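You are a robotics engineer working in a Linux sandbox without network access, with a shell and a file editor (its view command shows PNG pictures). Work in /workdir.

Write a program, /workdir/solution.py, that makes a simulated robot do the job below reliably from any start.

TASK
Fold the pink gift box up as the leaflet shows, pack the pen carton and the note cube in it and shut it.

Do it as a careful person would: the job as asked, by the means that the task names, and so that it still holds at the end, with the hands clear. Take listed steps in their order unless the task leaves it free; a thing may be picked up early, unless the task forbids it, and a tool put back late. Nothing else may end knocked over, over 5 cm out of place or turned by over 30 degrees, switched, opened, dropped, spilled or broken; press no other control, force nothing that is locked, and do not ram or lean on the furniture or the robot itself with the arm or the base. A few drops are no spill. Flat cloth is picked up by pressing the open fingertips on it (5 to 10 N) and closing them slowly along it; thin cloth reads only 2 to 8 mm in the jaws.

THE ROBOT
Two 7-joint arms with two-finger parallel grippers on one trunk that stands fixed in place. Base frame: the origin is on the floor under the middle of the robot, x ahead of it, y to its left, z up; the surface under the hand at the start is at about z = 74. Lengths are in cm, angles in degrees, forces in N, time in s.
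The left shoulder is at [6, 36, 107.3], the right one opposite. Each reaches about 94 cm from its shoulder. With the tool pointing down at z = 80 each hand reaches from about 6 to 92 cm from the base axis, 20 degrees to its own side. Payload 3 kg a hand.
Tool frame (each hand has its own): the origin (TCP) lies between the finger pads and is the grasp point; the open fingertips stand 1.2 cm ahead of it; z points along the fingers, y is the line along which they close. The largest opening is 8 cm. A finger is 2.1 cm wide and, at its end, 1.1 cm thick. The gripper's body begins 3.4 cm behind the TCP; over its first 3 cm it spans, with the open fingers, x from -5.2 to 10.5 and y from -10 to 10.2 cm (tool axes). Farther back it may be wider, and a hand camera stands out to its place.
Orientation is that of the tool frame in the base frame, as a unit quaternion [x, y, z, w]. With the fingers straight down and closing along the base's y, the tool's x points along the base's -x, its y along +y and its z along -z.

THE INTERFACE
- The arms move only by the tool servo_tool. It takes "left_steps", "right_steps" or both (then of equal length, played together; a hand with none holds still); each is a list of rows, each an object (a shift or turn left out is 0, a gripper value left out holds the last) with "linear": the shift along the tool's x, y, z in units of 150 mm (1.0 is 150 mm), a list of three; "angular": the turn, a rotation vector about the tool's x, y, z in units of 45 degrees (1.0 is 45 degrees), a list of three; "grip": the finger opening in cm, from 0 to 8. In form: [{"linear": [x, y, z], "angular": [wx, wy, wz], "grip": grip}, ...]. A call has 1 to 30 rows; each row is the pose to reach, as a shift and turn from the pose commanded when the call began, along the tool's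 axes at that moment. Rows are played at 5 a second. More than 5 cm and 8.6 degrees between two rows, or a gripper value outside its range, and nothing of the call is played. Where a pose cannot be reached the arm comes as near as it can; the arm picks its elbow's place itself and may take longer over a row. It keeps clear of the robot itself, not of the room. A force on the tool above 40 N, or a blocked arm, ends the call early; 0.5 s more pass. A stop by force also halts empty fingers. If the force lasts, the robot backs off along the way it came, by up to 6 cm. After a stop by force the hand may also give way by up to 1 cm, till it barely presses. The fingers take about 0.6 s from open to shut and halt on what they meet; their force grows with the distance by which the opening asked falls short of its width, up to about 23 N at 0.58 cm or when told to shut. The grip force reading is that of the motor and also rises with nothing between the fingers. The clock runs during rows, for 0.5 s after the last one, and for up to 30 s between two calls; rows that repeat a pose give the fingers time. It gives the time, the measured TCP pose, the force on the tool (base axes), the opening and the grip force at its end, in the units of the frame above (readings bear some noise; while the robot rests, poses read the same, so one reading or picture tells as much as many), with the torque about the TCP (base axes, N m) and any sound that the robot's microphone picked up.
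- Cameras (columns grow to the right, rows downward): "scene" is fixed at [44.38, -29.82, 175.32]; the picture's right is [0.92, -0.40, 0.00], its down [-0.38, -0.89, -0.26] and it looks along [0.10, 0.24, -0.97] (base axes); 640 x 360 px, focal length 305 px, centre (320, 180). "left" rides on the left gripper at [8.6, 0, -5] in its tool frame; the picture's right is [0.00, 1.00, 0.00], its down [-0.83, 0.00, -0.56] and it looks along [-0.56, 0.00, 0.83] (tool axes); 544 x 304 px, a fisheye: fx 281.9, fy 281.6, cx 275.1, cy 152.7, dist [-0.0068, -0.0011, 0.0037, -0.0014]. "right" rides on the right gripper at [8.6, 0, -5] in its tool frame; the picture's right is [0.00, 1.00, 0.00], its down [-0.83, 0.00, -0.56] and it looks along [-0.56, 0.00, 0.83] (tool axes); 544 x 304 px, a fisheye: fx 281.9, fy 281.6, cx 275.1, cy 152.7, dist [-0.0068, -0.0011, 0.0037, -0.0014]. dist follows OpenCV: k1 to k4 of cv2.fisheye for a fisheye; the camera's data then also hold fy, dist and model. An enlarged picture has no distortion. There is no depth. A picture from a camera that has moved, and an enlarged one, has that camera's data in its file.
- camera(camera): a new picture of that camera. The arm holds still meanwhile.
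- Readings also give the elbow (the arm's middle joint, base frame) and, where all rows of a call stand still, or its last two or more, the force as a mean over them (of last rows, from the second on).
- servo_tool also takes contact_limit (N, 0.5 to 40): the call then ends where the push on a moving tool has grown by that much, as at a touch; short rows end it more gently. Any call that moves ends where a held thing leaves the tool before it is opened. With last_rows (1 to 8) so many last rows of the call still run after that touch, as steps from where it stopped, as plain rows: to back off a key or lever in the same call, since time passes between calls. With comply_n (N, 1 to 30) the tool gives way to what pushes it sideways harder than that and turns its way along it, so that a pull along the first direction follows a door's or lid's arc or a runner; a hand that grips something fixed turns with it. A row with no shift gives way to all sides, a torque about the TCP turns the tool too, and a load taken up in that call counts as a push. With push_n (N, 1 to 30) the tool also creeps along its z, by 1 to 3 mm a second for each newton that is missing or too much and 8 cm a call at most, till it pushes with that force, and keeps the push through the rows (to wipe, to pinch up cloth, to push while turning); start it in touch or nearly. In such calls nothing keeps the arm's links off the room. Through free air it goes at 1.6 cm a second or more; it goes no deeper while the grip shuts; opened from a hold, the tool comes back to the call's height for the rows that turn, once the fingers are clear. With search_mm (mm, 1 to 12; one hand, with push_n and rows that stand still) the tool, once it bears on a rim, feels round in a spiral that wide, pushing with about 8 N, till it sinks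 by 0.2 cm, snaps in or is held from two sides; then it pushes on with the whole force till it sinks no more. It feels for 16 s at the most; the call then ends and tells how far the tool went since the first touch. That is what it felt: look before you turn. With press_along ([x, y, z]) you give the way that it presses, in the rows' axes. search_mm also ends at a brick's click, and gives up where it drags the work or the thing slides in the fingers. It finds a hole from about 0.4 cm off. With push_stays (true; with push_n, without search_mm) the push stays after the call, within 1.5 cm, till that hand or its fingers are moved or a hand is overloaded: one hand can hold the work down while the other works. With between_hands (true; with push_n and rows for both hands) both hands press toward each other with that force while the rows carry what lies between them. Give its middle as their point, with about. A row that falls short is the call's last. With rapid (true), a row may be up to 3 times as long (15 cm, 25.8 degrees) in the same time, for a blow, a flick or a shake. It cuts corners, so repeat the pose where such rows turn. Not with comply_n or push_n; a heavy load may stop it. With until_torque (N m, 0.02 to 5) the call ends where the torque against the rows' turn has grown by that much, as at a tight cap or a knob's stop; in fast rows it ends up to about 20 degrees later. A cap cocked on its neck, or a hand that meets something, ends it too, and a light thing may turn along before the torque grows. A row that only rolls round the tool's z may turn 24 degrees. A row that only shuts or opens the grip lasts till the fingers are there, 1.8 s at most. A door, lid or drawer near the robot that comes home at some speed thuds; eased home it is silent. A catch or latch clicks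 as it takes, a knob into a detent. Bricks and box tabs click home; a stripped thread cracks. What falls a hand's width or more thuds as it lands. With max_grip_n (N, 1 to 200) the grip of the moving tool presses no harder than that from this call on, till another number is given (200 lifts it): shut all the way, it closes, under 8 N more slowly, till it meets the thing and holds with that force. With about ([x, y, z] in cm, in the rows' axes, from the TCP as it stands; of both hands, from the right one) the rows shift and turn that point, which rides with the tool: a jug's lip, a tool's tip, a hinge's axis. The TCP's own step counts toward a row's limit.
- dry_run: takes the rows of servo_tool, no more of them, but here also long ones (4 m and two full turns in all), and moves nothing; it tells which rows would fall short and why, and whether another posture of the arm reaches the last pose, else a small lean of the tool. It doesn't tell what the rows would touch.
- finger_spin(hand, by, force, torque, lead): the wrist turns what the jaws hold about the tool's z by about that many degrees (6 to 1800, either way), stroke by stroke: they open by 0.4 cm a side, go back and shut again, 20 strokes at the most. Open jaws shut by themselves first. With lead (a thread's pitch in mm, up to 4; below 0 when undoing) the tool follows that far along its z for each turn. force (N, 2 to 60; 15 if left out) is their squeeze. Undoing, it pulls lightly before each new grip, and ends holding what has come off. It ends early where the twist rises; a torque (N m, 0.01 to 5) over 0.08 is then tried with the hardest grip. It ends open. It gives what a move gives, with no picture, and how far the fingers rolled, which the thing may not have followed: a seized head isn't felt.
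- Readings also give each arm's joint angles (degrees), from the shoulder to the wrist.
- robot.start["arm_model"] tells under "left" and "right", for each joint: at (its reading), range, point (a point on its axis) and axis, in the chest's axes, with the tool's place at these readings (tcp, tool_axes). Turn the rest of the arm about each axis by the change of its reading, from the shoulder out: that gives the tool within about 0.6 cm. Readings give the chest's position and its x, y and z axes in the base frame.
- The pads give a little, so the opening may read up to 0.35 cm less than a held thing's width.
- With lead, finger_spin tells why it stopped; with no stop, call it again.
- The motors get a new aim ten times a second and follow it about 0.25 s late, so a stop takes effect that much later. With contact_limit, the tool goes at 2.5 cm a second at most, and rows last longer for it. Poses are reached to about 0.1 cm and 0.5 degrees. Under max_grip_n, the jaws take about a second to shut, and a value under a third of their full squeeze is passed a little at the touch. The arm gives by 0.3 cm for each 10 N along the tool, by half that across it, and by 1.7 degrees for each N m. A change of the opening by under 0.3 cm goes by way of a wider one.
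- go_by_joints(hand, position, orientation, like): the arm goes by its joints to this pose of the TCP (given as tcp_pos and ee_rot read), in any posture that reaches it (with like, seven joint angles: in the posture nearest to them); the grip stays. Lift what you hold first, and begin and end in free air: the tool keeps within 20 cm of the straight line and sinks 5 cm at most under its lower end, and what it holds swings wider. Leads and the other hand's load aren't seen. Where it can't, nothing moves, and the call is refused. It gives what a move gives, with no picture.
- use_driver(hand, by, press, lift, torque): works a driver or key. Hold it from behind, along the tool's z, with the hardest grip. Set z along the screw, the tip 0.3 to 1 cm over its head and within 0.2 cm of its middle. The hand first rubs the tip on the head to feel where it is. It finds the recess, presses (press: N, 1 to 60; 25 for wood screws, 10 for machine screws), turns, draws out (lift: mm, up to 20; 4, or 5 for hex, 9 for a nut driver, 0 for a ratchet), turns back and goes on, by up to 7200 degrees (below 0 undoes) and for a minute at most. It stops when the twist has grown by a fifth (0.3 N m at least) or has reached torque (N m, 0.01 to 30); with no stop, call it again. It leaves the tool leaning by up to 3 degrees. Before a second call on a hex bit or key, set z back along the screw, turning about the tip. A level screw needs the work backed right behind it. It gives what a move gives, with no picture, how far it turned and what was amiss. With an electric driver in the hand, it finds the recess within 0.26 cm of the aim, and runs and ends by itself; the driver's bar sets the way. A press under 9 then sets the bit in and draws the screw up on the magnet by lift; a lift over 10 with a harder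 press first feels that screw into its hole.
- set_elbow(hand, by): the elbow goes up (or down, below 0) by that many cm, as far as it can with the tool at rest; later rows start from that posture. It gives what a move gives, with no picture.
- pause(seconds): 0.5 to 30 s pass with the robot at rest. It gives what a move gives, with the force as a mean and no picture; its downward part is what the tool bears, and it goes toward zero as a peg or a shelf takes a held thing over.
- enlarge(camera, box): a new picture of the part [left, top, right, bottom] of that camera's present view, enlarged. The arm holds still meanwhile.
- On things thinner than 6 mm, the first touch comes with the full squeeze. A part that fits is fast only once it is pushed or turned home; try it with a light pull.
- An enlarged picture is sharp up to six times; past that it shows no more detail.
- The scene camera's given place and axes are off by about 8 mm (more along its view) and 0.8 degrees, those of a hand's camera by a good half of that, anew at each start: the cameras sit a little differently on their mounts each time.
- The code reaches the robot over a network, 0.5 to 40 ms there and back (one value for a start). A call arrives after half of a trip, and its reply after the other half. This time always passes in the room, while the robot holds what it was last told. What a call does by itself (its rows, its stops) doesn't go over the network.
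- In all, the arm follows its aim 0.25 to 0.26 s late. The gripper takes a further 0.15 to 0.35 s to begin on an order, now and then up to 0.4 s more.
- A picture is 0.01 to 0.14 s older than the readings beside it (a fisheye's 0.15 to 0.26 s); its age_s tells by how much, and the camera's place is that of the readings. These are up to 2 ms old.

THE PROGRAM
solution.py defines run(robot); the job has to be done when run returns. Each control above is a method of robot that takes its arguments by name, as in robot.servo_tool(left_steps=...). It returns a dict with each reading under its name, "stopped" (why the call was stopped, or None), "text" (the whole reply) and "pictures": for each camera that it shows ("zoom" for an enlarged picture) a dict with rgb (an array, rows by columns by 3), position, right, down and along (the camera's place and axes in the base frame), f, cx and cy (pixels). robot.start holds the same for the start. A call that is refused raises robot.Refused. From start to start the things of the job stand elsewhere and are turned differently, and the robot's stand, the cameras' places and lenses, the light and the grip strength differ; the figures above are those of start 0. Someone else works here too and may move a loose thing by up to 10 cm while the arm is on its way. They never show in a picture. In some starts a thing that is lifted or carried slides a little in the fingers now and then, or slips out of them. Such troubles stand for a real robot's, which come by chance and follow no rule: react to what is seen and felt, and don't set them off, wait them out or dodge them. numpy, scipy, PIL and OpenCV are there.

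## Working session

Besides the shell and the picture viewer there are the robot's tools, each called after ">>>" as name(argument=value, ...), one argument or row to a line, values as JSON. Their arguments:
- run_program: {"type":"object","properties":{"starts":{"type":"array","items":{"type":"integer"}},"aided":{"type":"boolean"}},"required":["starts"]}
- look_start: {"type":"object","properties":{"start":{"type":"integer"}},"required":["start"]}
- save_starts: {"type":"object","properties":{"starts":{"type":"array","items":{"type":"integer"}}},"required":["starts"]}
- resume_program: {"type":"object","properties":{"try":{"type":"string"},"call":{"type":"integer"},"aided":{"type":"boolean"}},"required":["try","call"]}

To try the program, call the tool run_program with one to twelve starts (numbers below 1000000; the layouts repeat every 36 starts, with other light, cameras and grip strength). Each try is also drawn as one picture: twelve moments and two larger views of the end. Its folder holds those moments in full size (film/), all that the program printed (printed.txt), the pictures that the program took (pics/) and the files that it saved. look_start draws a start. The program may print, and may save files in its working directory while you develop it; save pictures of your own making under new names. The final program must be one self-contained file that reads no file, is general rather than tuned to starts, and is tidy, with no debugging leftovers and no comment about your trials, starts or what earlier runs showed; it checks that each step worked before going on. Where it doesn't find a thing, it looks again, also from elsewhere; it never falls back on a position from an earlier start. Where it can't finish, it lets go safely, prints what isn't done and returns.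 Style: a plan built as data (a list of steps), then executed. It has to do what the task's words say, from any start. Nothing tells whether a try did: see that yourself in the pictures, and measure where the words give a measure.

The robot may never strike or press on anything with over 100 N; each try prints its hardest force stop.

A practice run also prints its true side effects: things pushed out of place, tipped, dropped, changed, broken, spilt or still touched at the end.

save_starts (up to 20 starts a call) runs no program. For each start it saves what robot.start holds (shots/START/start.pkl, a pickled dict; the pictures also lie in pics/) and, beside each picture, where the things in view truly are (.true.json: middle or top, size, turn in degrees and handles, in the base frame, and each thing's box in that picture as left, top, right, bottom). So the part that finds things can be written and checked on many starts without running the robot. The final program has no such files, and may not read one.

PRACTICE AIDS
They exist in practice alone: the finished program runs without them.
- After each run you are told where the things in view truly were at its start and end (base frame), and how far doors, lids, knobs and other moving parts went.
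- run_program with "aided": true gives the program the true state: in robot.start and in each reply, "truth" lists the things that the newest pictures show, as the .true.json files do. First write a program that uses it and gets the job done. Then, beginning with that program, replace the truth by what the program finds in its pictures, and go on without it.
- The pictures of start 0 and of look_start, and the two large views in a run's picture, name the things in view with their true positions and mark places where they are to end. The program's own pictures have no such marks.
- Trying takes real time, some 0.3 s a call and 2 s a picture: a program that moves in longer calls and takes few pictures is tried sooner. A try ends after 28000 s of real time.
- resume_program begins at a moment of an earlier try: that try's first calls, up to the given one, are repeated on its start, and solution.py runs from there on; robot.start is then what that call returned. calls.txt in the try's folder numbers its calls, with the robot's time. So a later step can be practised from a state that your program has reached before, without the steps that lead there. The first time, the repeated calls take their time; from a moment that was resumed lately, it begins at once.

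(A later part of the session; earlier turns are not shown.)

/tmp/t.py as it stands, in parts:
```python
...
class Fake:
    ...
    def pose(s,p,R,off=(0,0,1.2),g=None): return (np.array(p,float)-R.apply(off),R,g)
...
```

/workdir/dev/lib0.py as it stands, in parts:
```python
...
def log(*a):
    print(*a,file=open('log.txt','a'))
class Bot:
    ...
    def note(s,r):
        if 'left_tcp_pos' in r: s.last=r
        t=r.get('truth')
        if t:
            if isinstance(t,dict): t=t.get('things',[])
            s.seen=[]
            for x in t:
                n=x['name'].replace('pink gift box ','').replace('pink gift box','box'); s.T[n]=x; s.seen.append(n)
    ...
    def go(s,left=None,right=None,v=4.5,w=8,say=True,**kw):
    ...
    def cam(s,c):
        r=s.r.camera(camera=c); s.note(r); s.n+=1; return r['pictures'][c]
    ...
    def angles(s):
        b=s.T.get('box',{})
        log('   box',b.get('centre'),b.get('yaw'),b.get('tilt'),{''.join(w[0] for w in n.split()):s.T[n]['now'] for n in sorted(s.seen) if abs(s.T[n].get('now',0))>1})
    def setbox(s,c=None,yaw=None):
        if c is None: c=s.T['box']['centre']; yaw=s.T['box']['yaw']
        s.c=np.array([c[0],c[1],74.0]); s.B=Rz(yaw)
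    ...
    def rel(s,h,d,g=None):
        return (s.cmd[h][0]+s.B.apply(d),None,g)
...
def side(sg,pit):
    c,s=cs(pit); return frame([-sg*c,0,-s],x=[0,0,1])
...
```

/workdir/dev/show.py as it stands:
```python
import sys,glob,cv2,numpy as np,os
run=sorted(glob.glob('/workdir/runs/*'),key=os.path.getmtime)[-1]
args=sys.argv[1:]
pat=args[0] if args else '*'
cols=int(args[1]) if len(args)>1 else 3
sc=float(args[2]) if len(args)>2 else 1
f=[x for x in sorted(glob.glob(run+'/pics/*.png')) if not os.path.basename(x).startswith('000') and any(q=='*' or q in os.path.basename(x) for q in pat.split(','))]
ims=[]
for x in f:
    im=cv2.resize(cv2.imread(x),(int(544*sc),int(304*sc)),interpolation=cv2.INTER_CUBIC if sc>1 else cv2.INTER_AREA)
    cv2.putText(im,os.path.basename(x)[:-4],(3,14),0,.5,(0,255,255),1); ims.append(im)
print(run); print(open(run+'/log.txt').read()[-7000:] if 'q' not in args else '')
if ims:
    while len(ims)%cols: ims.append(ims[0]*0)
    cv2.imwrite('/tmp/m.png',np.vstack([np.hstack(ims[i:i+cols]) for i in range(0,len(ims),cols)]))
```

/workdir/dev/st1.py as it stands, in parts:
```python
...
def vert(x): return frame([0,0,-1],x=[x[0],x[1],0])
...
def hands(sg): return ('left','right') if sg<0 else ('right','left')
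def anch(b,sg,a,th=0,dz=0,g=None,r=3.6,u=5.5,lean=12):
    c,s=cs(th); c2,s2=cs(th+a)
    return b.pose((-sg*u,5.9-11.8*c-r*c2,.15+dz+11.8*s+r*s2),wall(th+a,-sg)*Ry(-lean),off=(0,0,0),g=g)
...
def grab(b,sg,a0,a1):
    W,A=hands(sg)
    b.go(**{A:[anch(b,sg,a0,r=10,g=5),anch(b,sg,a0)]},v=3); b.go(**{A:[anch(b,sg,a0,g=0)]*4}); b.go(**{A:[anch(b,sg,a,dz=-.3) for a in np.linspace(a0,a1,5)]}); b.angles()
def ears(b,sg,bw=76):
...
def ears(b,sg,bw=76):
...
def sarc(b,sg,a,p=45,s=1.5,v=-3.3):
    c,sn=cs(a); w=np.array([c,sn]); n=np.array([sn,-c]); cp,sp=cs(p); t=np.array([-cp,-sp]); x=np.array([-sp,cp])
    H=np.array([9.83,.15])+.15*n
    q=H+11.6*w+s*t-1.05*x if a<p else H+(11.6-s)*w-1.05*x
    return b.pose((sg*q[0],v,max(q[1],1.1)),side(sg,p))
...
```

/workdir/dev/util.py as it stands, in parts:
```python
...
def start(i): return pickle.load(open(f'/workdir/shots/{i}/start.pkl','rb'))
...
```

```bash
cd /workdir && cat dev/st1.py && sed -n '/^def run/,$p' solution.py && cat dev/geo.py
```

```text
def away(lean): 
    c,s=cs(lean); return frame([0,-s,-c],x=[0,1,0])
def vert(x): return frame([0,0,-1],x=[x[0],x[1],0])
def wall(a,sg=1):
    c,s=cs(a); return frame([0,c,-s],x=[sg,0,0])
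def farc(b,a,p0,s=1.3,d=0,u=0):
    p=p0 if a<100 else p0+(a-100)*.3; c,sn=cs(a); w=np.array([-c,sn]); n=np.array([-sn,-c]); cp,sp=cs(p); t=np.array([cp,-sp]); x=np.array([sp,cp])
    H=np.array([-5.9,.15])+(.15+d)*n
    q=H+5.5*w+s*t-1.05*x if a<p else H+(5.5-s)*w+1.05*x*np.clip((a-p-90)/5,-1,1)
    return b.pose((u,q[0],q[1]),front(p))
def garc(b,a,u,sg,r=3.6,g=None,dz=0):
    c,s=cs(a); return b.pose((u,-5.9-r*c,.15+r*s+dz),wall(a,sg),off=(0,0,0),g=g)
def stageA1(b):
    b.go(left=[b.pose((-13,8,12),vert((-1,0)),g=6),b.pose((-8,8,10),vert((0,1))),b.pose((0,2,6),away(20))],
         right=[b.pose((16,0,14),vert((1,0)),g=0),b.pose((12,-14,12),vert((.5,1))),b.pose((3,-14,6),front(45))],say=False); b.J('left'); b.J('right')
def stageA2(b):
    b.press('left',(0,0,.7),away(20),6,.8); b.angles()
    b.go(right=[b.pose((0,-13.2,2),front(45)),b.pose((0,-13.2,-2),front(45)),farc(b,0,45,d=.3)],v=2)
    b.go(right=[farc(b,a,45) for a in range(0,46,5)]+[farc(b,a,45-(a-45)/5) for a in range(50,101,5)]+[(None,)]*2); b.angles()
    b.go(right=[farc(b,a,35) for a in range(100,40,-10)]+[b.pose((0,-12.5,4),front(40))]); b.angles()
    b.go(left=[b.rel('left',(0,0,1.5))],say=False)
    b.go(left=[b.pose((-8,3,10),away(10),g=0),b.pose((-14,-3,12),vert((-1,0)))],right=[b.pose((4,-14,10),front(60),g=4),garc(b,52,7.5,1,9)],say=False); b.J('right')
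    b.go(right=[garc(b,52,7.5,1)],v=1.5); b.go(right=[garc(b,52,7.5,1,g=0)]*5); b.angles()
    b.go(right=[garc(b,a,7.5,1,dz=.15) for a in np.linspace(52,120,11)]+[(None,)]); b.angles()
    def edge(a,d=0):
        c,s=cs(a); return b.pose((-7.5,-5.9-5.5*c,.15+5.5*s-.15*c+d),vert((-1,0)))
    b.go(left=[edge(120,4),edge(120,1)]); b.go(left=[edge(120)]*2,v=.4); b.angles()
    b.go(right=[garc(b,120,7.5,1,g=2.5)]*4+[garc(b,120,7.5,1,9),b.pose((14,-3,12),vert((1,0)))],v=2); b.angles()
    b.go(left=[edge(a) for a in range(120,169,4)]+[(None,)]*15); b.angles()
    b.go(left=[edge(a) for a in range(168,89,-6)]+[edge(90,3)]); b.angles()
def stageA3(b):
    def edge(a,d=0):
        c,s=cs(a); return b.pose((-7.5,-5.9-5.5*c-.45,.15+5.5*s-.15*c-.15+d),vert((-1,0)))
    b.go(left=[edge(120,4),edge(120,1)]); b.go(left=[edge(120)]*2,v=.4); b.angles()
    b.go(right=[garc(b,120,7.5,1,g=2.5)]*4+[garc(b,120,7.5,1,9),b.pose((14,-3,12),vert((1,0)))],v=2); b.angles()
    b.go(left=[edge(a) for a in range(120,145,4)]+[(None,)]); b.angles()
    b.note(b.r.pause(seconds=20)); log(b.last['left_contact_force']); b.angles()
    b.go(left=[edge(a) for a in range(144,89,-6)]+[edge(90,3)]); b.angles()
def stageB1(b):
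    b.go(left=[garc(b,82,-3,-1,9,g=5),garc(b,82,-3,-1)],right=[b.pose((26,10,16),side(1,60),g=0),b.pose((16,25,8),side(1,35))],v=3); b.go(left=[garc(b,82,-3,-1,g=0)]*5); b.cam('right'); b.angles()
    for a in (65,50,40):
        b.go(left=[garc(b,a,-3,-1,dz=.3 if a>45 else 1)]*2); b.angles()
def lift(b,th,a,u=7.5,r=3.6,sg=1,dz=.15,g=None):
    c,s=cs(th); c2,s2=cs(th+a); return b.pose((u,5.9-11.8*c-r*c2,.15+dz+11.8*s+r*s2),wall(th+a,sg),off=(0,0,0),g=g)
def outw(sg,lean):
    c,s=cs(lean); return frame([-sg*s,0,-c],x=[sg,0,0])
def chain(b,th,u=0,d=0):
    c,s=cs(th); L=21.85 if th<80 else 21.85-1.6*min(1,(th-80)/20)
    return b.pose((u,5.9+L*c+1.2+d,max(.5,.15+20.25*s-(1.2 if th<50 else 0))),D)
def stageB2(b):
    b.go(right=[garc(b,a,7.5,1,dz=.15) for a in np.linspace(120,66,8)]); b.angles()
    b.go(left=[b.pose((-12,8,10),vert((-1,1)),g=3),b.pose((-6,9,5),away(15))])
    b.press('left',(-6,9,.55),away(15),3,.8); b.angles()
    b.go(right=[lift(b,th,66-th*.25) for th in range(0,61,5)]+[(None,)]*5); b.angles()
    b.go(right=[lift(b,th,66-th*.25) for th in range(60,24,-5)]); b.angles()
    b.go(left=[b.rel('left',(0,0,2))],v=1,say=False); b.angles()
    b.go(left=[b.pose((-12,14,20),vert((-1,1)),g=0),b.pose((-16,18,20),vert((-1,-1)))]); b.angles()
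    b.go(right=[lift(b,th,66-th*.25,dz=0) for th in range(25,-1,-5)]); b.angles()
    b.go(right=[garc(b,66,7.5,1,g=3)]*4+[garc(b,66,7.5,1,9),b.pose((18.5,0,10),outw(1,12),g=7)],v=2); b.cam('left'); b.cam('scene'); b.angles()
def stageB3(b):
    b.press('right',(18.5,1,.55),outw(1,12),7,.8); b.angles()
    b.go(left=[b.pose((-3,30,18),D),chain(b,15,0,2)]); b.J('left')
    b.go(left=[chain(b,th) for th in range(15,91,5)]); b.cam('scene'); b.angles()
    b.go(left=[chain(b,th) for th in range(90,131,5)]); b.angles()
    b.go(left=[chain(b,th) for th in range(130,146,3)]); b.cam('scene'); b.angles()
def hands(sg): return ('left','right') if sg<0 else ('right','left')
def anch(b,sg,a,th=0,dz=0,g=None,r=3.6,u=5.5,lean=12):
    c,s=cs(th); c2,s2=cs(th+a)
    return b.pose((-sg*u,5.9-11.8*c-r*c2,.15+dz+11.8*s+r*s2),wall(th+a,-sg)*Ry(-lean),off=(0,0,0),g=g)
def earpt(sg,t,e,wa,r=3.7,h=1.7):
    c,s=cs(wa); ce,se=cs(e); w=np.array([0,t*c,s]); n=np.array([0,-t*s,c]); U=np.array([sg,0,0])
    return np.array([sg*9.49,t*5.9,.15])+h*w+r*(U*ce+n*se)+.15*(U*se-n*ce)
def earpose(b,sg,t,e,wa,g):
    q=earpt(sg,t,e,wa); k=np.clip((e-80)/20,0,1)
    return b.pose((q[0]+sg*.6,q[1]-t*(g/2+k*1.0),max(1.7,q[2]-.7)),side(sg,35),g=g)
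def stageB4(b):
    b.note(b.r.pause(seconds=12))
    b.go(left=[chain(b,th) for th in range(145,69,-5)]+[b.pose((-3,17,24),D)]); b.angles()
    b.go(right=[b.rel('right',(0,0,3))],say=False)
def grab(b,sg,a0,a1):
    W,A=hands(sg)
    b.go(**{A:[anch(b,sg,a0,r=10,g=5),anch(b,sg,a0)]},v=3); b.go(**{A:[anch(b,sg,a0,g=0)]*4}); b.go(**{A:[anch(b,sg,a,dz=-.3) for a in np.linspace(a0,a1,5)]}); b.angles()
def ears(b,sg,bw=76):
    W,A=hands(sg)
    p=earpose(b,sg,-1,-25,88,4.4)
    b.go(**{W:[(p[0]+b.B.apply([sg*6,0,8]),p[1],4.4),(p[0]+b.B.apply([sg*4,0,0]),p[1]),p]}); b.J(W)
    b.go(**{W:[earpose(b,sg,-1,e,88,4.4) for e in range(-20,71,10)]+[earpose(b,sg,-1,e,88,g) for e,g in((80,3.5),(90,3),(100,2.5),(110,2.5),(120,2.5),(125,2.5),(125,2.5))]}); b.angles()
    p=earpose(b,sg,1,-25,bw,7)
    b.go(**{W:[b.pose((sg*17,-2,2),side(sg,35),g=7),(p[0]+b.B.apply([sg*4,0,0]),p[1]),p]},v=3); b.angles(); b.cam(W)
    b.go(**{W:[earpose(b,sg,1,e,bw,np.interp(e,(0,50),(7,4.4))) for e in list(range(-20,126,10))+[125]*2]}); b.angles()
    b.note(b.r.pause(seconds=4))
    b.go(**{W:[b.pose((sg*16,0,2.5),side(sg,35),g=4.4),b.pose((sg*25,-3.6,4),side(sg,45),g=0)]},v=2); b.angles(); b.cam(W)
def ears(b,sg,bw=76):
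    W,A=hands(sg); S=side(sg,35)
    p=earpose(b,sg,-1,-25,88,3)
    b.go(**{W:[(p[0]+b.B.apply([sg*6,0,8]),p[1],3),(p[0]+b.B.apply([sg*4,0,0]),p[1]),p]}); b.J(W)
    b.go(**{W:[earpose(b,sg,-1,e,88,3) for e in list(range(-20,81,10))+[80]*3]}); b.angles()
    p=earpose(b,sg,1,-25,bw,7)
    b.go(**{W:[b.pose((sg*17,-1,2),S),b.pose((sg*17,1,2),S,g=7),(p[0]+b.B.apply([sg*4,0,0]),p[1]),p]},v=3); b.angles(); b.cam(W)
    b.go(**{W:[earpose(b,sg,1,e,bw,np.interp(e,(0,50),(7,2))) for e in list(range(-20,81,10))+[80]*3]}); b.angles()
    b.go(**{W:[b.pose((sg*16.5,1,2),S),b.pose((sg*16.5,.2,2),S,g=8)]+[(None,)]*3},v=3); b.angles(); b.cam(W)
    b.go(**{W:[b.pose((sg*u,.2,2),S,g=g) for u,g in((14,8),(13,8),(12.3,7.5),(11.6,6.5),(11,5.5),(10.3,4.8),(9.6,4.4),(9,4.4),(8.3,4.4),(8.3,4.4))]},v=1); b.angles()
    b.note(b.r.pause(seconds=4))
    b.go(**{W:[b.pose((sg*16,0,2.5),S,g=4.4),b.pose((sg*25,-3.6,4),side(sg,45),g=0)]},v=2); b.angles(); b.cam(W)
def sarc(b,sg,a,p=45,s=1.5,v=-3.3):
    c,sn=cs(a); w=np.array([c,sn]); n=np.array([sn,-c]); cp,sp=cs(p); t=np.array([-cp,-sp]); x=np.array([-sp,cp])
    H=np.array([9.83,.15])+.15*n
    q=H+11.6*w+s*t-1.05*x if a<p else H+(11.6-s)*w-1.05*x
    return b.pose((sg*q[0],v,max(q[1],1.1)),side(sg,p))
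def raiseflap(b,sg):
    W,A=hands(sg); S=side(sg,45)
    b.go(**{A:[anch(b,sg,a,th) for a,th in((80,0),(72,0),(68,7),(65,14),(63,20))]}); b.angles()
    b.go(**{W:[b.pose((sg*24,-3.5,1.1),S),b.pose((sg*20.3,-3.5,1.1),S)]},v=1); b.angles(); b.cam(W)
    b.go(**{A:[anch(b,sg,a,th,dz) for a,th,dz in((65,14,0),(68,7,0),(73,0,-.3),(73,0,-.3))]}); b.angles()
    b.go(**{W:[sarc(b,sg,a) for a in range(16,89,4)]+[(None,)]*3}); b.angles(); b.cam(W)
    b.go(**{W:[sarc(b,sg,a) for a in range(80,35,-10)]+[b.pose((sg*24,-3,9),S)]}); b.angles()
def dpose(b,sg,pad,z,g=4.6,v=0): return b.pose((sg*(pad+g/2),v,z),D,g=g)
def roll(b,sg):
    W,A=hands(sg)
    def E(a): c,s=cs(a); return dpose(b,sg,9.83+11.5*c+1.25,.15+11.5*s-1.3)
    b.go(**{W:[b.pose((sg*27,0,11),D,g=4.6),E(25)]}); b.J(W)
    b.go(**{W:[E(a) for a in range(30,86,5)]}); b.angles()
    b.go(**{A:[anch(b,sg,a,0,-.3) for a in (78,83,87)]}); b.angles()
    b.go(**{W:[dpose(b,sg,*x) for x in((10.85,10.3),(9.3,10),(7.9,9.1))]},v=.6); b.angles()
    b.go(**{W:[dpose(b,sg,*x) for x in((7,7.8),(6.7,6.4))]},v=.6); b.angles(); b.cam(W)
    b.go(**{W:[dpose(b,sg,*x) for x in((6.3,5.2),(6.3,4))]},v=.6); b.angles()
    b.go(**{W:[dpose(b,sg,6.4,2.6)]},v=.6); b.angles(); b.cam(W)
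    b.go(**{W:[dpose(b,sg,10.5-g if g>2 else 9.49-g/2,2.6,g) for g in(4,3.5,3,2.5,2,2,2)]}); b.angles()
    b.go(**{W:[b.pose((sg*9.49,0,2.6),D,g=0)]*6}); b.angles(); b.cam(W)
    b.go(**{W:[b.pose((sg*9.49,0,2.6),D,g=4)]*5}); b.angles(); b.cam(W)
def edge(b,a,d=0):
    c,s=cs(a); return b.pose((-7.5,-5.9-5.5*c-.45,.15+5.5*s-.15*c-.15+d),vert((-1,0)))
def stageB2(b):
    b.go(right=[garc(b,a,7.5,1,dz=.15) for a in np.linspace(120,60,8)]); b.angles()
    b.go(left=[b.pose((-12,8,10),vert((-1,1)),g=3),b.pose((-6,9,5),away(15))],say=False)
    b.press('left',(-6,9,.55),away(15),3,.8)
    b.go(right=[lift(b,th,60-th*.15) for th in range(0,61,5)]+[(None,)]*5); b.angles()
    b.go(right=[lift(b,th,60-th*.15) for th in range(60,24,-5)],say=False)
    b.go(left=[b.rel('left',(0,0,2))],v=1,say=False)
    b.go(left=[b.pose((-10,8,14),vert((-1,1)),g=0),b.pose((-14,-3,12),vert((-1,0)))],say=False)
    b.go(right=[lift(b,th,60-th*.15,dz=0) for th in range(25,-1,-5)]+[garc(b,a,7.5,1,dz=.15) for a in np.linspace(60,120,9)]+[(None,)]); b.angles()
    b.go(left=[edge(b,120,4),edge(b,120,1)],say=False); b.go(left=[edge(b,120)]*2,v=.4)
    b.go(right=[garc(b,120,7.5,1,g=2.5)]*4+[garc(b,120,7.5,1,9),b.pose((18.5,0,10),outw(1,12),g=7)],v=2); b.angles()
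    b.go(left=[edge(b,a) for a in range(120,145,4)]+[(None,)]); b.angles()
    b.press('right',(18.5,1,.55),outw(1,12),7,.8)
    b.note(b.r.pause(seconds=14)); b.angles()
    b.go(left=[edge(b,a) for a in range(144,83,-6)]+[edge(b,84,5),b.pose((-8,10,16),vert((-1,-1)))]); b.angles()
def stageB3(b):
    b.go(left=[b.pose((-3,30,16),D),chain(b,15,0,2)],say=False)
    b.go(left=[chain(b,th) for th in range(15,131,5)]+[chain(b,th) for th in range(133,149,3)]); b.angles()
def ears(b,sg,bw=76):
    W,A=hands(sg); S=side(sg,35)
    p=earpose(b,sg,-1,-25,88,3)
    b.go(**{W:[(p[0]+b.B.apply([sg*6,0,8]),p[1],3),(p[0]+b.B.apply([sg*4,0,0]),p[1]),p]+[earpose(b,sg,-1,e,88,3) for e in list(range(-20,71,10))+[70]*4]}); b.angles()
    p=earpose(b,sg,1,-25,bw,7)
    b.go(**{W:[b.pose((sg*17,-1,2),S),b.pose((sg*17,1,2),S,g=7),(p[0]+b.B.apply([sg*4,0,0]),p[1]),p]},v=3,say=False)
    b.go(**{W:[earpose(b,sg,1,e,bw,np.interp(e,(0,50),(7,2))) for e in list(range(-20,81,10))+[80]*3]}); b.angles()
    b.go(**{W:[b.pose((sg*16.5,1,2),S),b.pose((sg*16.5,.2,2),S,g=8)]+[(None,)]*3},v=3,say=False)
    b.go(**{W:[b.pose((sg*u,.2,1.8),S,g=g) for u,g in((14,8),(13,8),(12.3,7.5),(11.6,6.5),(11,6),(10.3,5.4),(9.6,5.4),(9,5.4),(8.7,5.4),(8.7,5.4))]},v=1); b.angles()
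    b.note(b.r.pause(seconds=4))
    b.go(**{W:[b.pose((sg*16,0,2.5),S,g=4.4),b.pose((sg*25,-3.6,4),side(sg,45),g=0)]},v=2); b.angles()
def raiseflap(b,sg):
    W,A=hands(sg); S=side(sg,45)
    b.go(**{A:[anch(b,sg,a,th) for a,th in((80,0),(76,0),(72,7),(70,14),(68,20))]},say=False)
    b.go(**{W:[b.pose((sg*24,-3.5,1.1),S),b.pose((sg*21.1,-3.5,1.1),S)]},v=1); b.angles()
    b.go(**{A:[anch(b,sg,a,th,dz) for a,th,dz in((70,14,0),(72,7,0),(73,0,-.3),(73,0,-.3))]}); b.angles()
    b.go(**{W:[sarc(b,sg,a) for a in range(16,89,4)]+[(None,)]*3}); b.angles()
    b.go(**{W:[sarc(b,sg,a) for a in range(80,35,-10)]+[b.pose((sg*24,-3,9),S)]},say=False)
def knee(b,sg):
    W,A=hands(sg)
    def E(a): c,s=cs(a); return dpose(b,sg,9.83+11.5*c+1.25,.15+11.5*s-1.3,v=-1)
    b.go(**{W:[b.pose((sg*27,0,11),D,g=4.6),E(25)]+[E(a) for a in range(30,86,5)]},say=False)
    b.go(**{A:[anch(b,sg,a,0,-.3) for a in (78,83,88)]}); b.angles()
    b.go(**{W:[dpose(b,sg,*x,v=-1) for x in((10.85,10.3),(9.3,10),(7.9,9.1),(7,7.8),(6.7,6.8))]},v=.6); b.angles()
def lidup(b,sg):
    W,A=hands(sg); V=vert((-sg,0))
    b.go(**{A:[anch(b,sg,88,g=4)]*4+[anch(b,sg,88,r=10),b.pose((-sg*8,-4,25),V,g=0),b.pose((-sg*6.5,18,25),V),b.pose((-sg*6.5,18,18),V)]}); b.angles()
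    b.go(**{A:[b.pose((-sg*6.5,12,19.5),V),b.pose((-sg*6.5,6.6,20),V),(None,)]},v=1); b.angles(); b.cam(W)
def lock(b,sg):
    W,A=hands(sg)
    for x in((6.4,5.6),(6.3,4.8),(6.3,4),(6.4,2.6)):
        r=b.go(**{W:[dpose(b,sg,*x,v=-1)]},v=.4,contact_limit=15); b.angles()
        if r['stopped']: break
    b.cam(W)
    if r['stopped']: return
    b.go(**{W:[dpose(b,sg,10.5-g if g>2 else 9.49-g/2,2.6,g,v=-1) for g in(4,3.5,3,2.5,2,2,2)]}); b.angles()
    b.go(**{W:[b.pose((sg*9.49,-1,2.6),D,g=0)]*6}); b.angles(); b.cam(W)
    b.go(**{W:[b.pose((sg*9.49,-1,2.6),D,g=4)]*5}); b.angles(); b.cam(W)
def run(robot):
    b=Bot(robot); b.setbox([42.0,2.6,0],-92); sg=-1; W='left'
    b.go(**{W:[dpose(b,sg,10.5-g,2.6,g,v=-1) for g in(4,3.5,3,3,3)]}); b.angles()
    b.go(**{W:[dpose(b,sg,7.4,1.1,3,v=-1)]},v=.3,contact_limit=10); b.angles()
    b.go(**{W:[b.pose((sg*9.2,-1,1.1),D,g=0)]*8}); b.angles(); log(b.last['text'][-400:],b.last['left_gripper_force']); b.cam(W)
    b.note(robot.pause(seconds=3)); b.angles(); log(b.last['left_finger_gap'])
    b.go(**{W:[b.pose((sg*9.49,-1,1.8),D,g=0)]*8}); b.angles();  log(b.last['text'][-400:],b.last['left_gripper_force']); b.cam(W)
    b.go(**{W:[b.pose((sg*9.49,-1,1.4),D,g=3)]*5}); b.angles(); b.cam(W)
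import numpy as np,cv2,sys
sys.path.insert(0,'/workdir/dev')
exec(open('/workdir/dev/lib0.py').read()); exec(open('/workdir/dev/st1.py').read())
def hinge(p,ax,a):
    T=np.eye(4); R=Rot.from_rotvec(np.array(ax,float)*np.radians(a)).as_matrix(); T[:3,:3]=R; T[:3,3]=np.array(p)-R@np.array(p); return T
def panels(A):
    g=lambda k:A.get(k,0); I=np.eye(4); I[2,3]=.15; out={}
    rc=lambda u,a,b:[(-u,a),(u,a),(u,b),(-u,b)]
    F=I@hinge((0,-5.9,0),(-1,0,0),g('fw')); B=I@hinge((0,5.9,0),(1,0,0),g('bw')); L=B@hinge((0,11.4,0),(1,0,0),g('l')); T=L@hinge((0,22.85,0),(1,0,0),g('tf'))
    out['floor']=(I,rc(9.83,-5.9,5.9)); out['fw']=(F,rc(9.49,-11.4,-5.9)); out['bw']=(B,rc(9.49,5.9,11.4)); out['l']=(L,rc(8.7,11.4,22.85))
    out['tf']=(T,[(-8.2,22.85),(8.2,22.85),(8.2,26.5),(7,27.75),(-7,27.75),(-8.2,26.5)])
    for n,s in (('l',-1),('r',1)):
        ax=(0,-s,0); m=lambda P,t=1:[(s*u,t*v) for u,v in P]
        ear=[(9.49,6.15),(14.9,6.15),(14.8,9.7),(12.4,11.1),(9.49,11.2)]
        out[n+'fe']=(F@hinge((s*9.49,0,0),ax,g(n+'fe')),m(ear,-1)); out[n+'be']=(B@hinge((s*9.49,0,0),ax,g(n+'be')),m(ear))
        out[n+'lw']=(L@hinge((s*8.7,0,0),ax,g(n+'lw')),m([(8.7,11.7),(10.3,12.5),(11.7,14),(13.1,16.5),(13.2,20.6),(8.7,22.3)]))
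        O=I@hinge((s*9.83,0,0),ax,g(n+'ow')); W=O@hinge((s*15.33,0,0),ax,g(n+'wt')); N=W@hinge((s*16,0,0),ax,g(n+'iw'))
        out[n+'ow']=(O,m([(9.83,-5.9),(15.33,-5.9),(15.33,5.9),(9.83,5.9)])); out[n+'wt']=(W,m([(15.33,-5.9),(16,-5.6),(16,5.6),(15.33,5.9)]))
        out[n+'iw']=(N,m([(16,-5.6),(21.5,-5.3),(21.5,5.3),(16,5.6)]))
    return out
def blk(x,y,z,st=.6):
    ax=[np.linspace(a,b,max(2,int(np.ceil(abs(b-a)/st))+1)) for a,b in (x,y,z)]
    G=np.stack(np.meshgrid(*ax,indexing='ij'),-1); k=np.zeros(G.shape[:3],bool); k[[0,-1]]=1; k[:,[0,-1]]=1; k[:,:,[0,-1]]=1
    return G[k]
def hand(g):
    H={}
    tip=blk((-1.05,1.05),(g/2,g/2+1.1),(-.6,1.2),.3); arm=blk((-1.05,1.05),(0,1.2),(-3.4,-.6),.3); arm[:,1]+=g/2+np.clip((-.6-arm[:,2])*.95,0,1.4)
    H['tip']=np.vstack([tip,tip*[1,-1,1]]); H['finger']=np.vstack([arm,arm*[1,-1,1]])
    H['body']=blk((-1.9,1.9),(-10.1,10.1),(-10.5,-3.4)); H['black']=blk((-5.2,-2.7),(-1.7,1.7),(-8,-4.4))
    H['cam']=np.vstack([Ry(-34).apply(blk((-1.5,1.5),(-1.5,1.5),(-1.5,1.5)))+[9.3,0,-6.5],np.linspace((3,0,-9.3),(8.4,0,-7.2),10)])
    a,z=np.meshgrid(np.linspace(0,6.28,36),np.linspace(-28,-11,18)); H['wrist']=np.vstack([np.stack([4.4*np.cos(a),4.4*np.sin(a),z],-1).reshape(-1,3),Rz(-135).apply(blk((3,9),(-2,2),(-14.5,-11)))])
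    return H
def pdist(P,T,poly):
    Q=(P-T[:3,3])@T[:3,:3]; V=np.array(poly,float); E=np.roll(V,-1,0)-V
    d=Q[:,None,:2]-V; t=np.clip((d*E).sum(-1)/(E*E).sum(-1),0,1); e=np.linalg.norm(d-t[...,None]*E,axis=-1).min(1)
    c=E[:,0]*d[...,1]-E[:,1]*d[...,0]; e[(c>=0).all(1)|(c<=0).all(1)]=0
    return np.hypot(e,Q[:,2])-.15
def place(p,R,g,off=(0,0,1.2)):
    return {k:R.apply(P-np.array(off))+np.array(p) for k,P in hand(g).items()}
def clear(p,R,g,A,off=(0,0,1.2),lim=1.0,other=None):
    H=place(p,R,g,off); out=[]
    for k,P in H.items():
        if P[:,2].min()<lim and k not in('tip',): out.append(f'{k}/table {P[:,2].min():.1f}')
        for n,(T,poly) in panels(A).items():
            d=pdist(P,T,poly).min()
            if d<(lim if k not in ('tip','finger') else .25): out.append(f'{k}/{n} {d:.1f}')
    if other:
        from scipy.spatial import cKDTree
        out.append('hands %.1f'%cKDTree(np.vstack(list(other.values()))).query(np.vstack(list(H.values())))[0].min())
    return ', '.join(out)
def draw(A,hands,name='/tmp/m.png',s=12):
    ims=[]
    for ax in ((0,1),(0,2),(1,2)):
        im=np.full((480,600,3),255,np.uint8); o=np.array([300,300 if ax[1]==1 else 420])
        px=lambda P:(P[:,ax]*[s,-s]+o).astype(np.int32)
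        for H,c in zip(hands,((200,100,0),(0,150,0),(0,0,0))):
            for P in H.values():
                for q in px(P): cv2.circle(im,tuple(map(int,q)),0,c,-1)
        for T,poly in panels(A).values():
            P=np.c_[np.array(poly),np.zeros(len(poly))]@T[:3,:3].T+T[:3,3]; cv2.polylines(im,[px(P)],True,(120,0,220),1)
        ims.append(im)
    cv2.imwrite(name,np.hstack(ims))
```

>>> resume_program(
  try="030_start8",
  call=68,
  aided=true,
)

```text
start 8: the program ran to its end; ended at 190 s after 3 calls; force stops 1, the hardest at 40 N; side effects: desk set flap is still touched; desk set left side is still touched; desk set left roll is still touched; desk set left inner is still touched; picture: runs/031_start8/film.png
truly, at the start (base frame, cm): pink gift box middle [44.5, 6.1, 74.1], turned -93.0 degrees; pen carton middle [66.5, 27.7, 74.8], turned -132.0 degrees; pink gift box inside top [44.9, 6.1, 74.3], turned -93.0 degrees; note cube middle [40.2, -30.6, 75.2], turned 105.0 degrees; pink gift box right back ear middle [52.4, -6.4, 74.1], turned to 0.0 degrees (shut 90.0, open 0.0); pink gift box right inner wall middle [43.6, -12.6, 74.1], turned to 0.0 degrees (shut 90.0, open 0.0); pink gift box right lid wing middle [61.3, -5.5, 74.1], turned to 0.0 degrees (shut 90.0, open 0.0); pink gift box right wall top middle [43.7, -9.6, 74.1], turned to 0.0 degrees (shut 90.0, open 0.0); pink gift box right outer wall middle [43.9, -6.5, 74.1], turned to -0.0 degrees (shut 90.0, open 0.0); pink gift box left inner wall middle [45.5, 24.8, 74.1], turned to 0.0 degrees (shut 90.0, open 0.0); pink gift box left back ear middle [53.6, 17.8, 74.1], turned to 0.0 degrees (shut 90.0, open 0.0); pink gift box left wall top middle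 [45.3, 21.8, 74.1], turned to 0.0 degrees (shut 90.0, open 0.0); pink gift box back wall middle [53.2, 5.7, 74.1], turned to -0.0 degrees (shut 90.0, open 0.0); pink gift box left lid wing middle [62.3, 15.9, 74.1], turned to 0.0 degrees (shut 90.0, open 0.0); pink gift box left outer wall middle [45.2, 18.7, 74.1], turned to -0.0 degrees (shut 90.0, open 0.0); pink gift box lid middle [61.7, 5.3, 74.1], turned to -0.0 degrees (shut 90.0, open 0.0)
truly, at the end (base frame, cm): pink gift box middle [42.6, 2.4, 74.1], turned -93.0 degrees; pen carton middle [66.5, 27.7, 74.8], turned -132.0 degrees; pink gift box inside top [43.0, 2.4, 74.3], turned -93.0 degrees; note cube middle [40.2, -30.6, 75.2], turned 105.0 degrees; pink gift box left outer wall middle [43.0, 12.2, 76.9], turned to 89.7 degrees (shut 90.0, open 0.0); pink gift box left inner wall middle [43.0, 11.4, 77.2], turned to 107.3 degrees (shut 90.0, open 0.0); pink gift box left front ear middle [39.5, 12.0, 77.0], turned to 89.5 degrees (shut 90.0, open 0.0); pink gift box left wall top middle [43.0, 11.9, 79.8], turned to 69.6 degrees (shut 90.0, open 0.0); pink gift box left back ear middle [46.2, 11.7, 76.7], turned to 89.6 degrees (shut 90.0, open 0.0); pink gift box tuck flap middle [47.6, 2.1, 93.5], turned to 0.0 degrees (shut 90.0, open 0.0); pink gift box front wall middle [36.5, 2.7, 76.9], turned to 85.7 degrees (shut 90.0, open 0.0); pink gift box right lid wing middle [47.5, -8.6, 85.5], turned to 0.2 degrees (shut 90.0, open 0.0); pink gift box left lid wing middle [48.5, 12.8, 85.5], turned to 0.5 degrees (shut 90.0, open 0.0); pink gift box back wall middle [48.4, 2.1, 76.9], turned to 91.5 degrees (shut 90.0, open 0.0); pink gift box lid middle [48.0, 2.1, 85.4], turned to 1.4 degrees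 (shut 90.0, open 0.0); pink gift box right back ear middle [47.8, -10.0, 76.8], turned to -1.1 degrees (shut 90.0, open 0.0)
truly, parts that move: pink gift box right back ear turns from 90 (shut) to 0 (open) degrees: 0 at the start, -4.4 to 0.2 on the way, -1.1 at the end; pink gift box right inner wall turns from 90 (shut) to 0 (open) degrees: 0 at the start, 0 to 0.4 on the way, 0.3 at the end; pink gift box right lid wing turns from 90 (shut) to 0 (open) degrees: 0 at the start, 0 to 0.2 on the way, 0.2 at the end; pink gift box right wall top turns from 90 (shut) to 0 (open) degrees: 0 at the start, -0.4 to 0 on the way, -0.4 at the end; pink gift box right outer wall turns from 90 (shut) to 0 (open) degrees: -0 at the start, -0 to 0.5 on the way, 0.4 at the end; pink gift box left inner wall turns from 90 (shut) to 0 (open) degrees: 0 at the start, 0 to 107.3 on the way, 107.3 at the end; pink gift box left back ear turns from 90 (shut) to 0 (open) degrees: 0 at the start, -2.6 to 105.9 on the way, 89.6 at the end; pink gift box left wall top turns from 90 (shut) to 0 (open) degrees: 0 at the start, 0 to 97.5 on the way, 69.6 at the end
```

```bash
cd /workdir && python3 dev/show.py left 2 1; ls runs/031_start8 runs/031_start8/pics; tail -8 runs/031_start8/calls.txt | cut -c1-300
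```

```text
/workdir/runs/031_start8
#1 l tip=[-9.06 -0.93  2.56] e=0.10 F=[ 2.6 -0.6  1.4] g=3.03
   box [42.4, 2.9, 74.2] -94.0 0 {'bw': 89.6, 'fw': 85.9, 'lbe': 89.4, 'lfe': 89.3, 'liw': 50.4, 'low': 88.6, 'lwt': 97.5, 'l': 1.7, 'rbe': -1.1}
#2 l tip=[-8.95 -0.95  1.13] e=0.08 F=[ 0.3 -0.3  4.4] g=2.97
   box [42.4, 2.9, 74.1] -94.0 0 {'bw': 89.6, 'fw': 86.0, 'lbe': 89.5, 'lfe': 89.4, 'liw': 59.5, 'low': 88.9, 'lwt': 97.5, 'l': 1.7, 'rbe': -1.1}
#3 l tip=[-9.23 -0.92  1.42] e=0.00 F=[-0.8  0.8  2.6] g=1.12 stopped in row 7 (right hand): the force on the tool passed its limit at 40 N (the readings are from after the

runs/031_start8:
calls.txt
film
film.png
log.txt
printed.txt
solution.py
64 179.0 s camera
65 180.4 s servo_tool
66 181.5 s servo_tool
67 182.4 s servo_tool
68 183.8 s servo_tool
69 186.1 s servo_tool
70 188.7 s servo_tool
71 190.5 s servo_toolls: cannot access 'runs/031_start8/pics': No such file or directory
```

View /workdir/runs/031_start8/film.png

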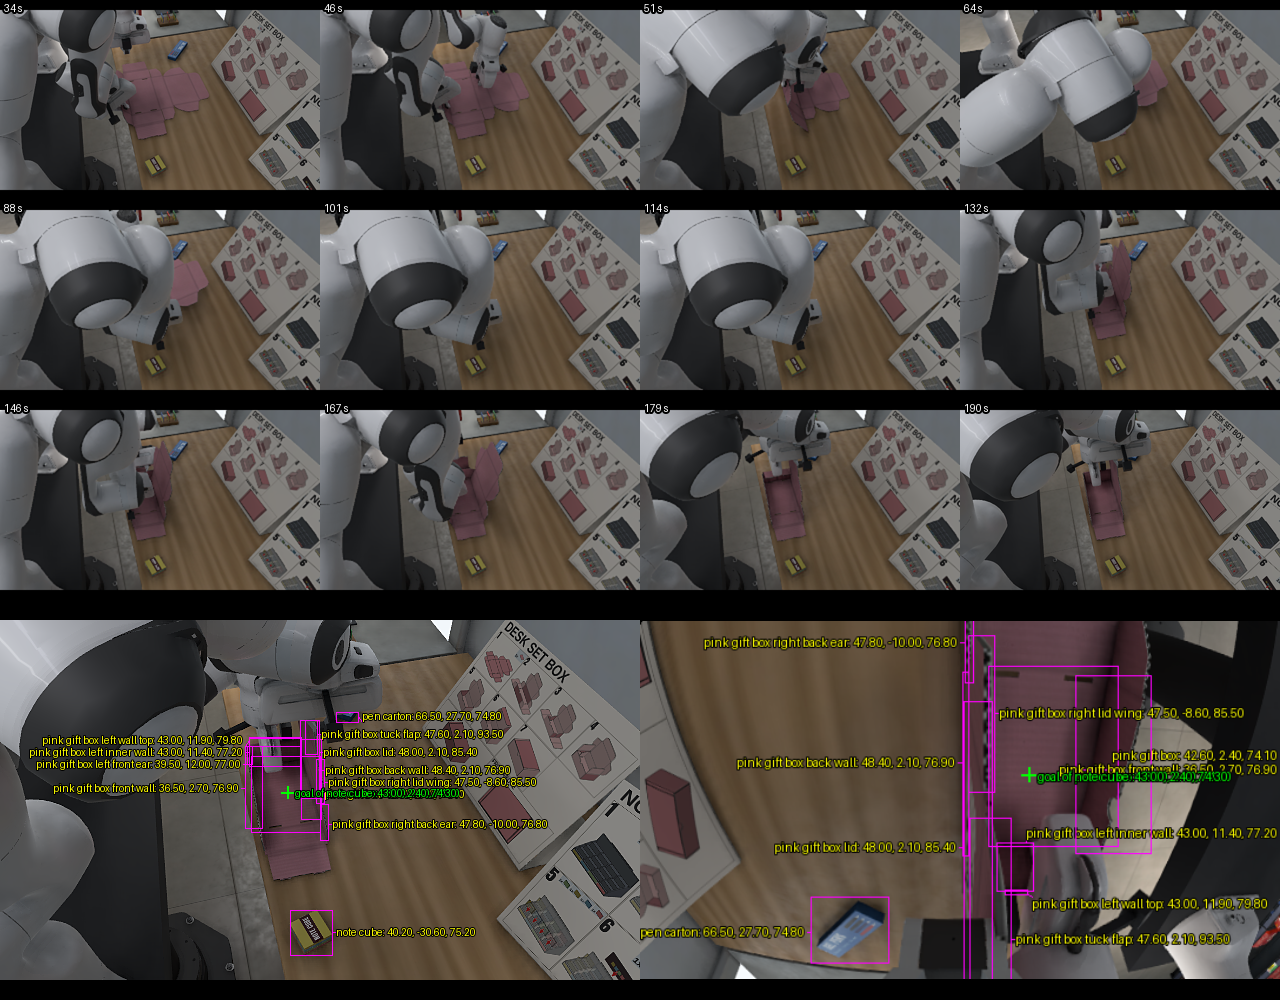

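```bash
cd /workdir && cat runs/031_start8/printed.txt | head -30; cat dev/mk.sh; cat dev/show.py; cat dev/st1.py - <<'E' | dev/mk.sh
def run(robot):
    b=Bot(robot); b.setbox([42.6,2.4,0],-93); sg=-1; W='left'
    log(robot.start['text'][:1500])
    b.cam('right'); b.angles(); b.cam('left')
    b.note(robot.pause(seconds=2)); b.angles(); log(b.last['left_finger_gap'],b.last['right_contact_force'],b.last['left_contact_force'])
    b.go(**{W:[b.rel(W,(0,0,0),g=3)]*5}); b.angles(); b.cam(W); log(b.last['text'][-400:])
E
```

```text
#!/bin/bash
cat /workdir/dev/lib0.py - > /workdir/solution.py
import sys,glob,cv2,numpy as np,os
run=sorted(glob.glob('/workdir/runs/*'),key=os.path.getmtime)[-1]
args=sys.argv[1:]
pat=args[0] if args else '*'
cols=int(args[1]) if len(args)>1 else 3
sc=float(args[2]) if len(args)>2 else 1
f=[x for x in sorted(glob.glob(run+'/pics/*.png')) if not os.path.basename(x).startswith('000') and any(q=='*' or q in os.path.basename(x) for q in pat.split(','))]
ims=[]
for x in f:
    im=cv2.resize(cv2.imread(x),(int(544*sc),int(304*sc)),interpolation=cv2.INTER_CUBIC if sc>1 else cv2.INTER_AREA)
    cv2.putText(im,os.path.basename(x)[:-4],(3,14),0,.5,(0,255,255),1); ims.append(im)
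print(run); print(open(run+'/log.txt').read()[-7000:] if 'q' not in args else '')
if ims:
    while len(ims)%cols: ims.append(ims[0]*0)
    cv2.imwrite('/tmp/m.png',np.vstack([np.hstack(ims[i:i+cols]) for i in range(0,len(ims),cols)]))
```

>>> resume_program(
  try="031_start8",
  call=71,
  aided=true,
)

```text
start 8: the program ran to its end; ended at 197 s after 5 calls; force stops 0; side effects: desk set flap is still touched; picture: runs/032_start8/film.png
truly, at the start (base frame, cm): pink gift box middle [44.5, 6.1, 74.1], turned -93.0 degrees; pen carton middle [66.5, 27.7, 74.8], turned -132.0 degrees; pink gift box inside top [44.9, 6.1, 74.3], turned -93.0 degrees; note cube middle [40.2, -30.6, 75.2], turned 105.0 degrees; pink gift box right back ear middle [52.4, -6.4, 74.1], turned to 0.0 degrees (shut 90.0, open 0.0); pink gift box right inner wall middle [43.6, -12.6, 74.1], turned to 0.0 degrees (shut 90.0, open 0.0); pink gift box right lid wing middle [61.3, -5.5, 74.1], turned to 0.0 degrees (shut 90.0, open 0.0); pink gift box right wall top middle [43.7, -9.6, 74.1], turned to 0.0 degrees (shut 90.0, open 0.0); pink gift box right outer wall middle [43.9, -6.5, 74.1], turned to -0.0 degrees (shut 90.0, open 0.0); pink gift box left inner wall middle [45.5, 24.8, 74.1], turned to 0.0 degrees (shut 90.0, open 0.0); pink gift box left back ear middle [53.6, 17.8, 74.1], turned to 0.0 degrees (shut 90.0, open 0.0); pink gift box left wall top middle [45.3, 21.8, 74.1], turned to 0.0 degrees (shut 90.0, open 0.0); pink gift box back wall middle [53.2, 5.7, 74.1], turned to -0.0 degrees (shut 90.0, open 0.0); pink gift box left lid wing middle [62.3, 15.9, 74.1], turned to 0.0 degrees (shut 90.0, open 0.0); pink gift box left outer wall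 middle [45.2, 18.7, 74.1], turned to -0.0 degrees (shut 90.0, open 0.0); pink gift box lid middle [61.7, 5.3, 74.1], turned to -0.0 degrees (shut 90.0, open 0.0)
truly, at the end (base frame, cm): pink gift box middle [42.6, 2.4, 74.1], turned -92.0 degrees; pen carton middle [66.5, 27.7, 74.8], turned -132.0 degrees; pink gift box inside top [43.0, 2.3, 74.3], turned -92.0 degrees; note cube middle [40.2, -30.6, 75.2], turned 105.0 degrees; pink gift box left outer wall middle [43.0, 12.2, 76.9], turned to 89.6 degrees (shut 90.0, open 0.0); pink gift box left inner wall middle [43.0, 11.5, 77.1], turned to 101.1 degrees (shut 90.0, open 0.0); pink gift box left front ear middle [39.5, 12.0, 77.0], turned to 89.5 degrees (shut 90.0, open 0.0); pink gift box left wall top middle [43.0, 11.9, 79.7], turned to 77.9 degrees (shut 90.0, open 0.0); pink gift box tuck flap middle [47.8, 2.2, 93.5], turned to -0.2 degrees (shut 90.0, open 0.0); pink gift box front wall middle [36.5, 2.6, 76.9], turned to 85.6 degrees (shut 90.0, open 0.0); pink gift box right lid wing middle [47.8, -8.6, 85.5], turned to 0.2 degrees (shut 90.0, open 0.0); pink gift box lid middle [48.2, 2.1, 85.4], turned to 1.8 degrees (shut 90.0, open 0.0); pink gift box back wall middle [48.5, 2.1, 76.9], turned to 90.8 degrees (shut 90.0, open 0.0); pink gift box right back ear middle [48.1, -9.9, 76.8], turned to -1.1 degrees (shut 90.0, open 0.0); pink gift box right front ear middle [36.0, -9.5, 76.8], turned to -0.8 degrees (shut 90.0, open 0.0); pink gift box right outer wall middle [42.2, -10.2, 74.2], turned to 0.5 degrees (shut 90.0, open 0.0)
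truly, parts that move: pink gift box right back ear turns from 90 (shut) to 0 (open) degrees: 0 at the start, -1.1 to 0 on the way, -1.1 at the end; pink gift box right inner wall turns from 90 (shut) to 0 (open) degrees: 0 at the start, 0 to 0 on the way, 0 at the end; pink gift box right lid wing turns from 90 (shut) to 0 (open) degrees: 0 at the start, 0 to 0.2 on the way, 0.2 at the end; pink gift box right wall top turns from 90 (shut) to 0 (open) degrees: 0 at the start, 0 to 0 on the way, 0 at the end; pink gift box right outer wall turns from 90 (shut) to 0 (open) degrees: -0 at the start, -0 to 0.5 on the way, 0.5 at the end; pink gift box left inner wall turns from 90 (shut) to 0 (open) degrees: 0 at the start, 0 to 107.8 on the way, 101.1 at the end; pink gift box left back ear turns from 90 (shut) to 0 (open) degrees: 0 at the start, 0 to 0 on the way, 0 at the end; pink gift box left wall top turns from 90 (shut) to 0 (open) degrees: 0 at the start, 0 to 97.5 on the way, 77.9 at the end
```

```bash
cd /workdir && python3 dev/show.py 'left,right' 2 1
```

```text
/workdir/runs/032_start8
time_s: 191.4
left_tcp_pos: [41.4, 11.93, 76.56]
left_ee_rot: [0.017, 1.0, 0.001, 0.0]
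left_contact_force: [-2.0, 1.5, 10.8]
left_mean force: [-1.32, 2.14, 8.87]
left_moment: [0.0, 0.26, -0.12]
left_finger_gap: 0.87
left_gripper_force: 23.0
left_joint angles: [18.5, 22.4, 11.1, 147.6, -22.3, 11.2, 48.7]
left_elbow: [24.21, 28.18, 133.53]
right_tcp_pos: [48.74, -4.34, 95.57]
right_ee_rot: [-0.696, 0.718, -0.001, 0.001]
right_contact_force: [0.1, -1.2, 2.8]
right_mean force: [0.07, 0.48, 3.12]
right_moment: [0.0, 0.04, 0.01]
right_finger_gap: 0.02
right_gripper_force: 18.2
right_joint angles: [-36.9, 23.3, 75.3, 127.9, -30.1, 49.9, -30.5]
right_elbow: [22.35, -38.39, 135.38]
left joints allow a turn about the tool's z of: [290.0, -120.0]
chest position: [-0.02, 0.01, 107.3]
chest axes: [[1.0, 0.0, 0.0002], [0.0, 1.0, 0.0], [-0.0002, 0.0, 1.0]]
   box [42.6, 2.4, 74.1] -92.0 0 {'bw': 90.7, 'fw': 85.6, 'lfe': 89.6, 'liw': 107.8, 'low': 90.0, 'lwt': 72.4, 'l': 2.0, 'rbe': -1.1}
   box [42.6, 2.4, 74.1] -92.0 0 {'bw': 90.8, 'fw': 85.6, 'lfe': 89.6, 'liw': 107.1, 'low': 90.0, 'lwt': 73.1, 'l': 1.9, 'rbe': -1.1}
0.87 [0.1, -0.8, 1.6] [-0.9, 0.9, 6.3]
#3 l tip=[-9.45 -1.72  1.36] e=0.02 F=[-0.4  0.9  0.2] g=2.97
   box [42.6, 2.4, 74.1] -92.0 0 {'bw': 90.8, 'fw': 85.6, 'lfe': 89.5, 'liw': 101.2, 'low': 89.6, 'lwt': 77.9, 'l': 1.8, 'rbe': -1.1}
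.9, -0.4, 2.7]
right_mean force: [0.07, -0.11, 2.3]
right_moment: [0.04, 0.03, 0.03]
right_finger_gap: 0.02
right_gripper_force: 17.5
right_joint angles: [-36.8, 23.3, 75.3, 127.9, -30.1, 49.9, -30.5]
right_elbow: [22.35, -38.39, 135.38]
left joints allow a turn about the tool's z of: [290.0, -120.0]
chest position: [0.0, 0.01, 107.3]
chest axes: [[1.0, 0.0, 0.0], [0.0, 1.0, 0.0], [0.0, 0.0, 1.0]]
```

View /tmp/m.png

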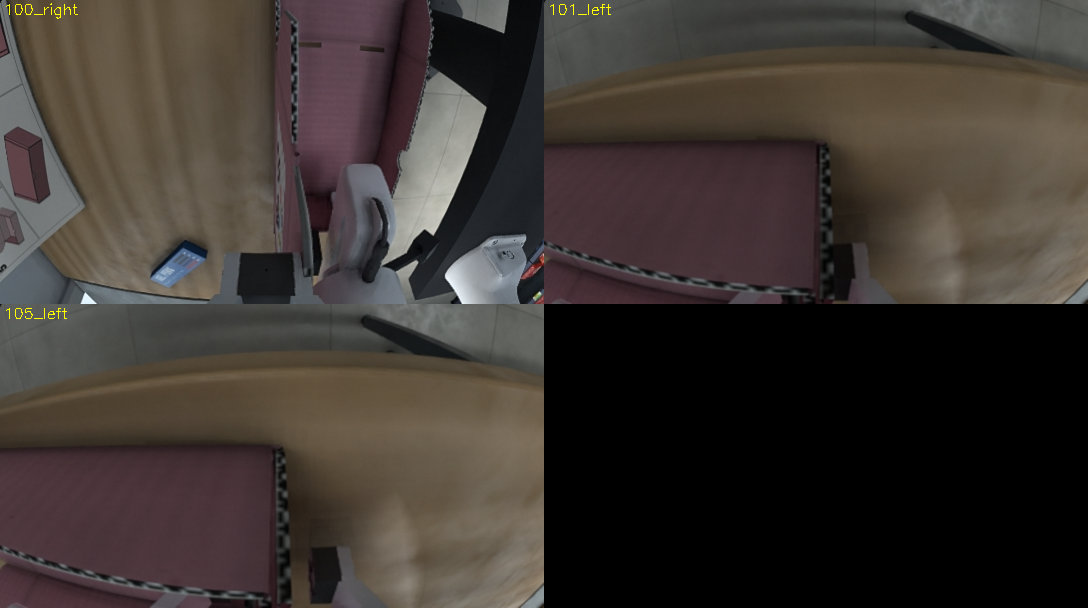

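```bash
cd /workdir
cat dev/st1.py - <<'E' | dev/mk.sh
def run(robot):
    b=Bot(robot); b.setbox([42.6,2.4,0],-92); sg=1; W,A=hands(sg)
    b.go(right=[b.rel('right',(0,4,0)),b.pose((12,12,28),vert((1,0))),b.pose((26,0,16),side(1,60))],left=[b.rel('left',(0,0,8)),b.pose((-10,-4,14),vert((-1,0)))],v=3); b.cam('left'); b.angles()
    grab(b,sg,86,88)
    ears(b,sg,88); b.cam(W)
    raiseflap2(b,sg)
def raiseflap2(b,sg):
    W,A=hands(sg); S=side(sg,45)
    b.go(**{A:[anch(b,sg,a,th) for a,th in((87,0),(86,5),(85,10),(85,15),(85,20))]},say=False); b.angles()
    b.go(**{W:[b.pose((sg*24,-3.5,1.1),S),b.pose((sg*21.1,-3.5,1.1),S)]},v=1); b.angles()
    b.go(**{A:[anch(b,sg,a,th,dz) for a,th,dz in((85,15,0),(85,10,0),(85,5,-.1),(85,0,-.3),(85,0,-.3))]}); b.angles(); b.cam(W)
    for a0 in (16,28,40,56,72):
        r=b.go(**{W:[sarc(b,sg,a) for a in range(a0,a0+(12 if a0<40 else 16),4)]}); b.angles()
    b.cam(W)
E
```

```text
(no output)
```

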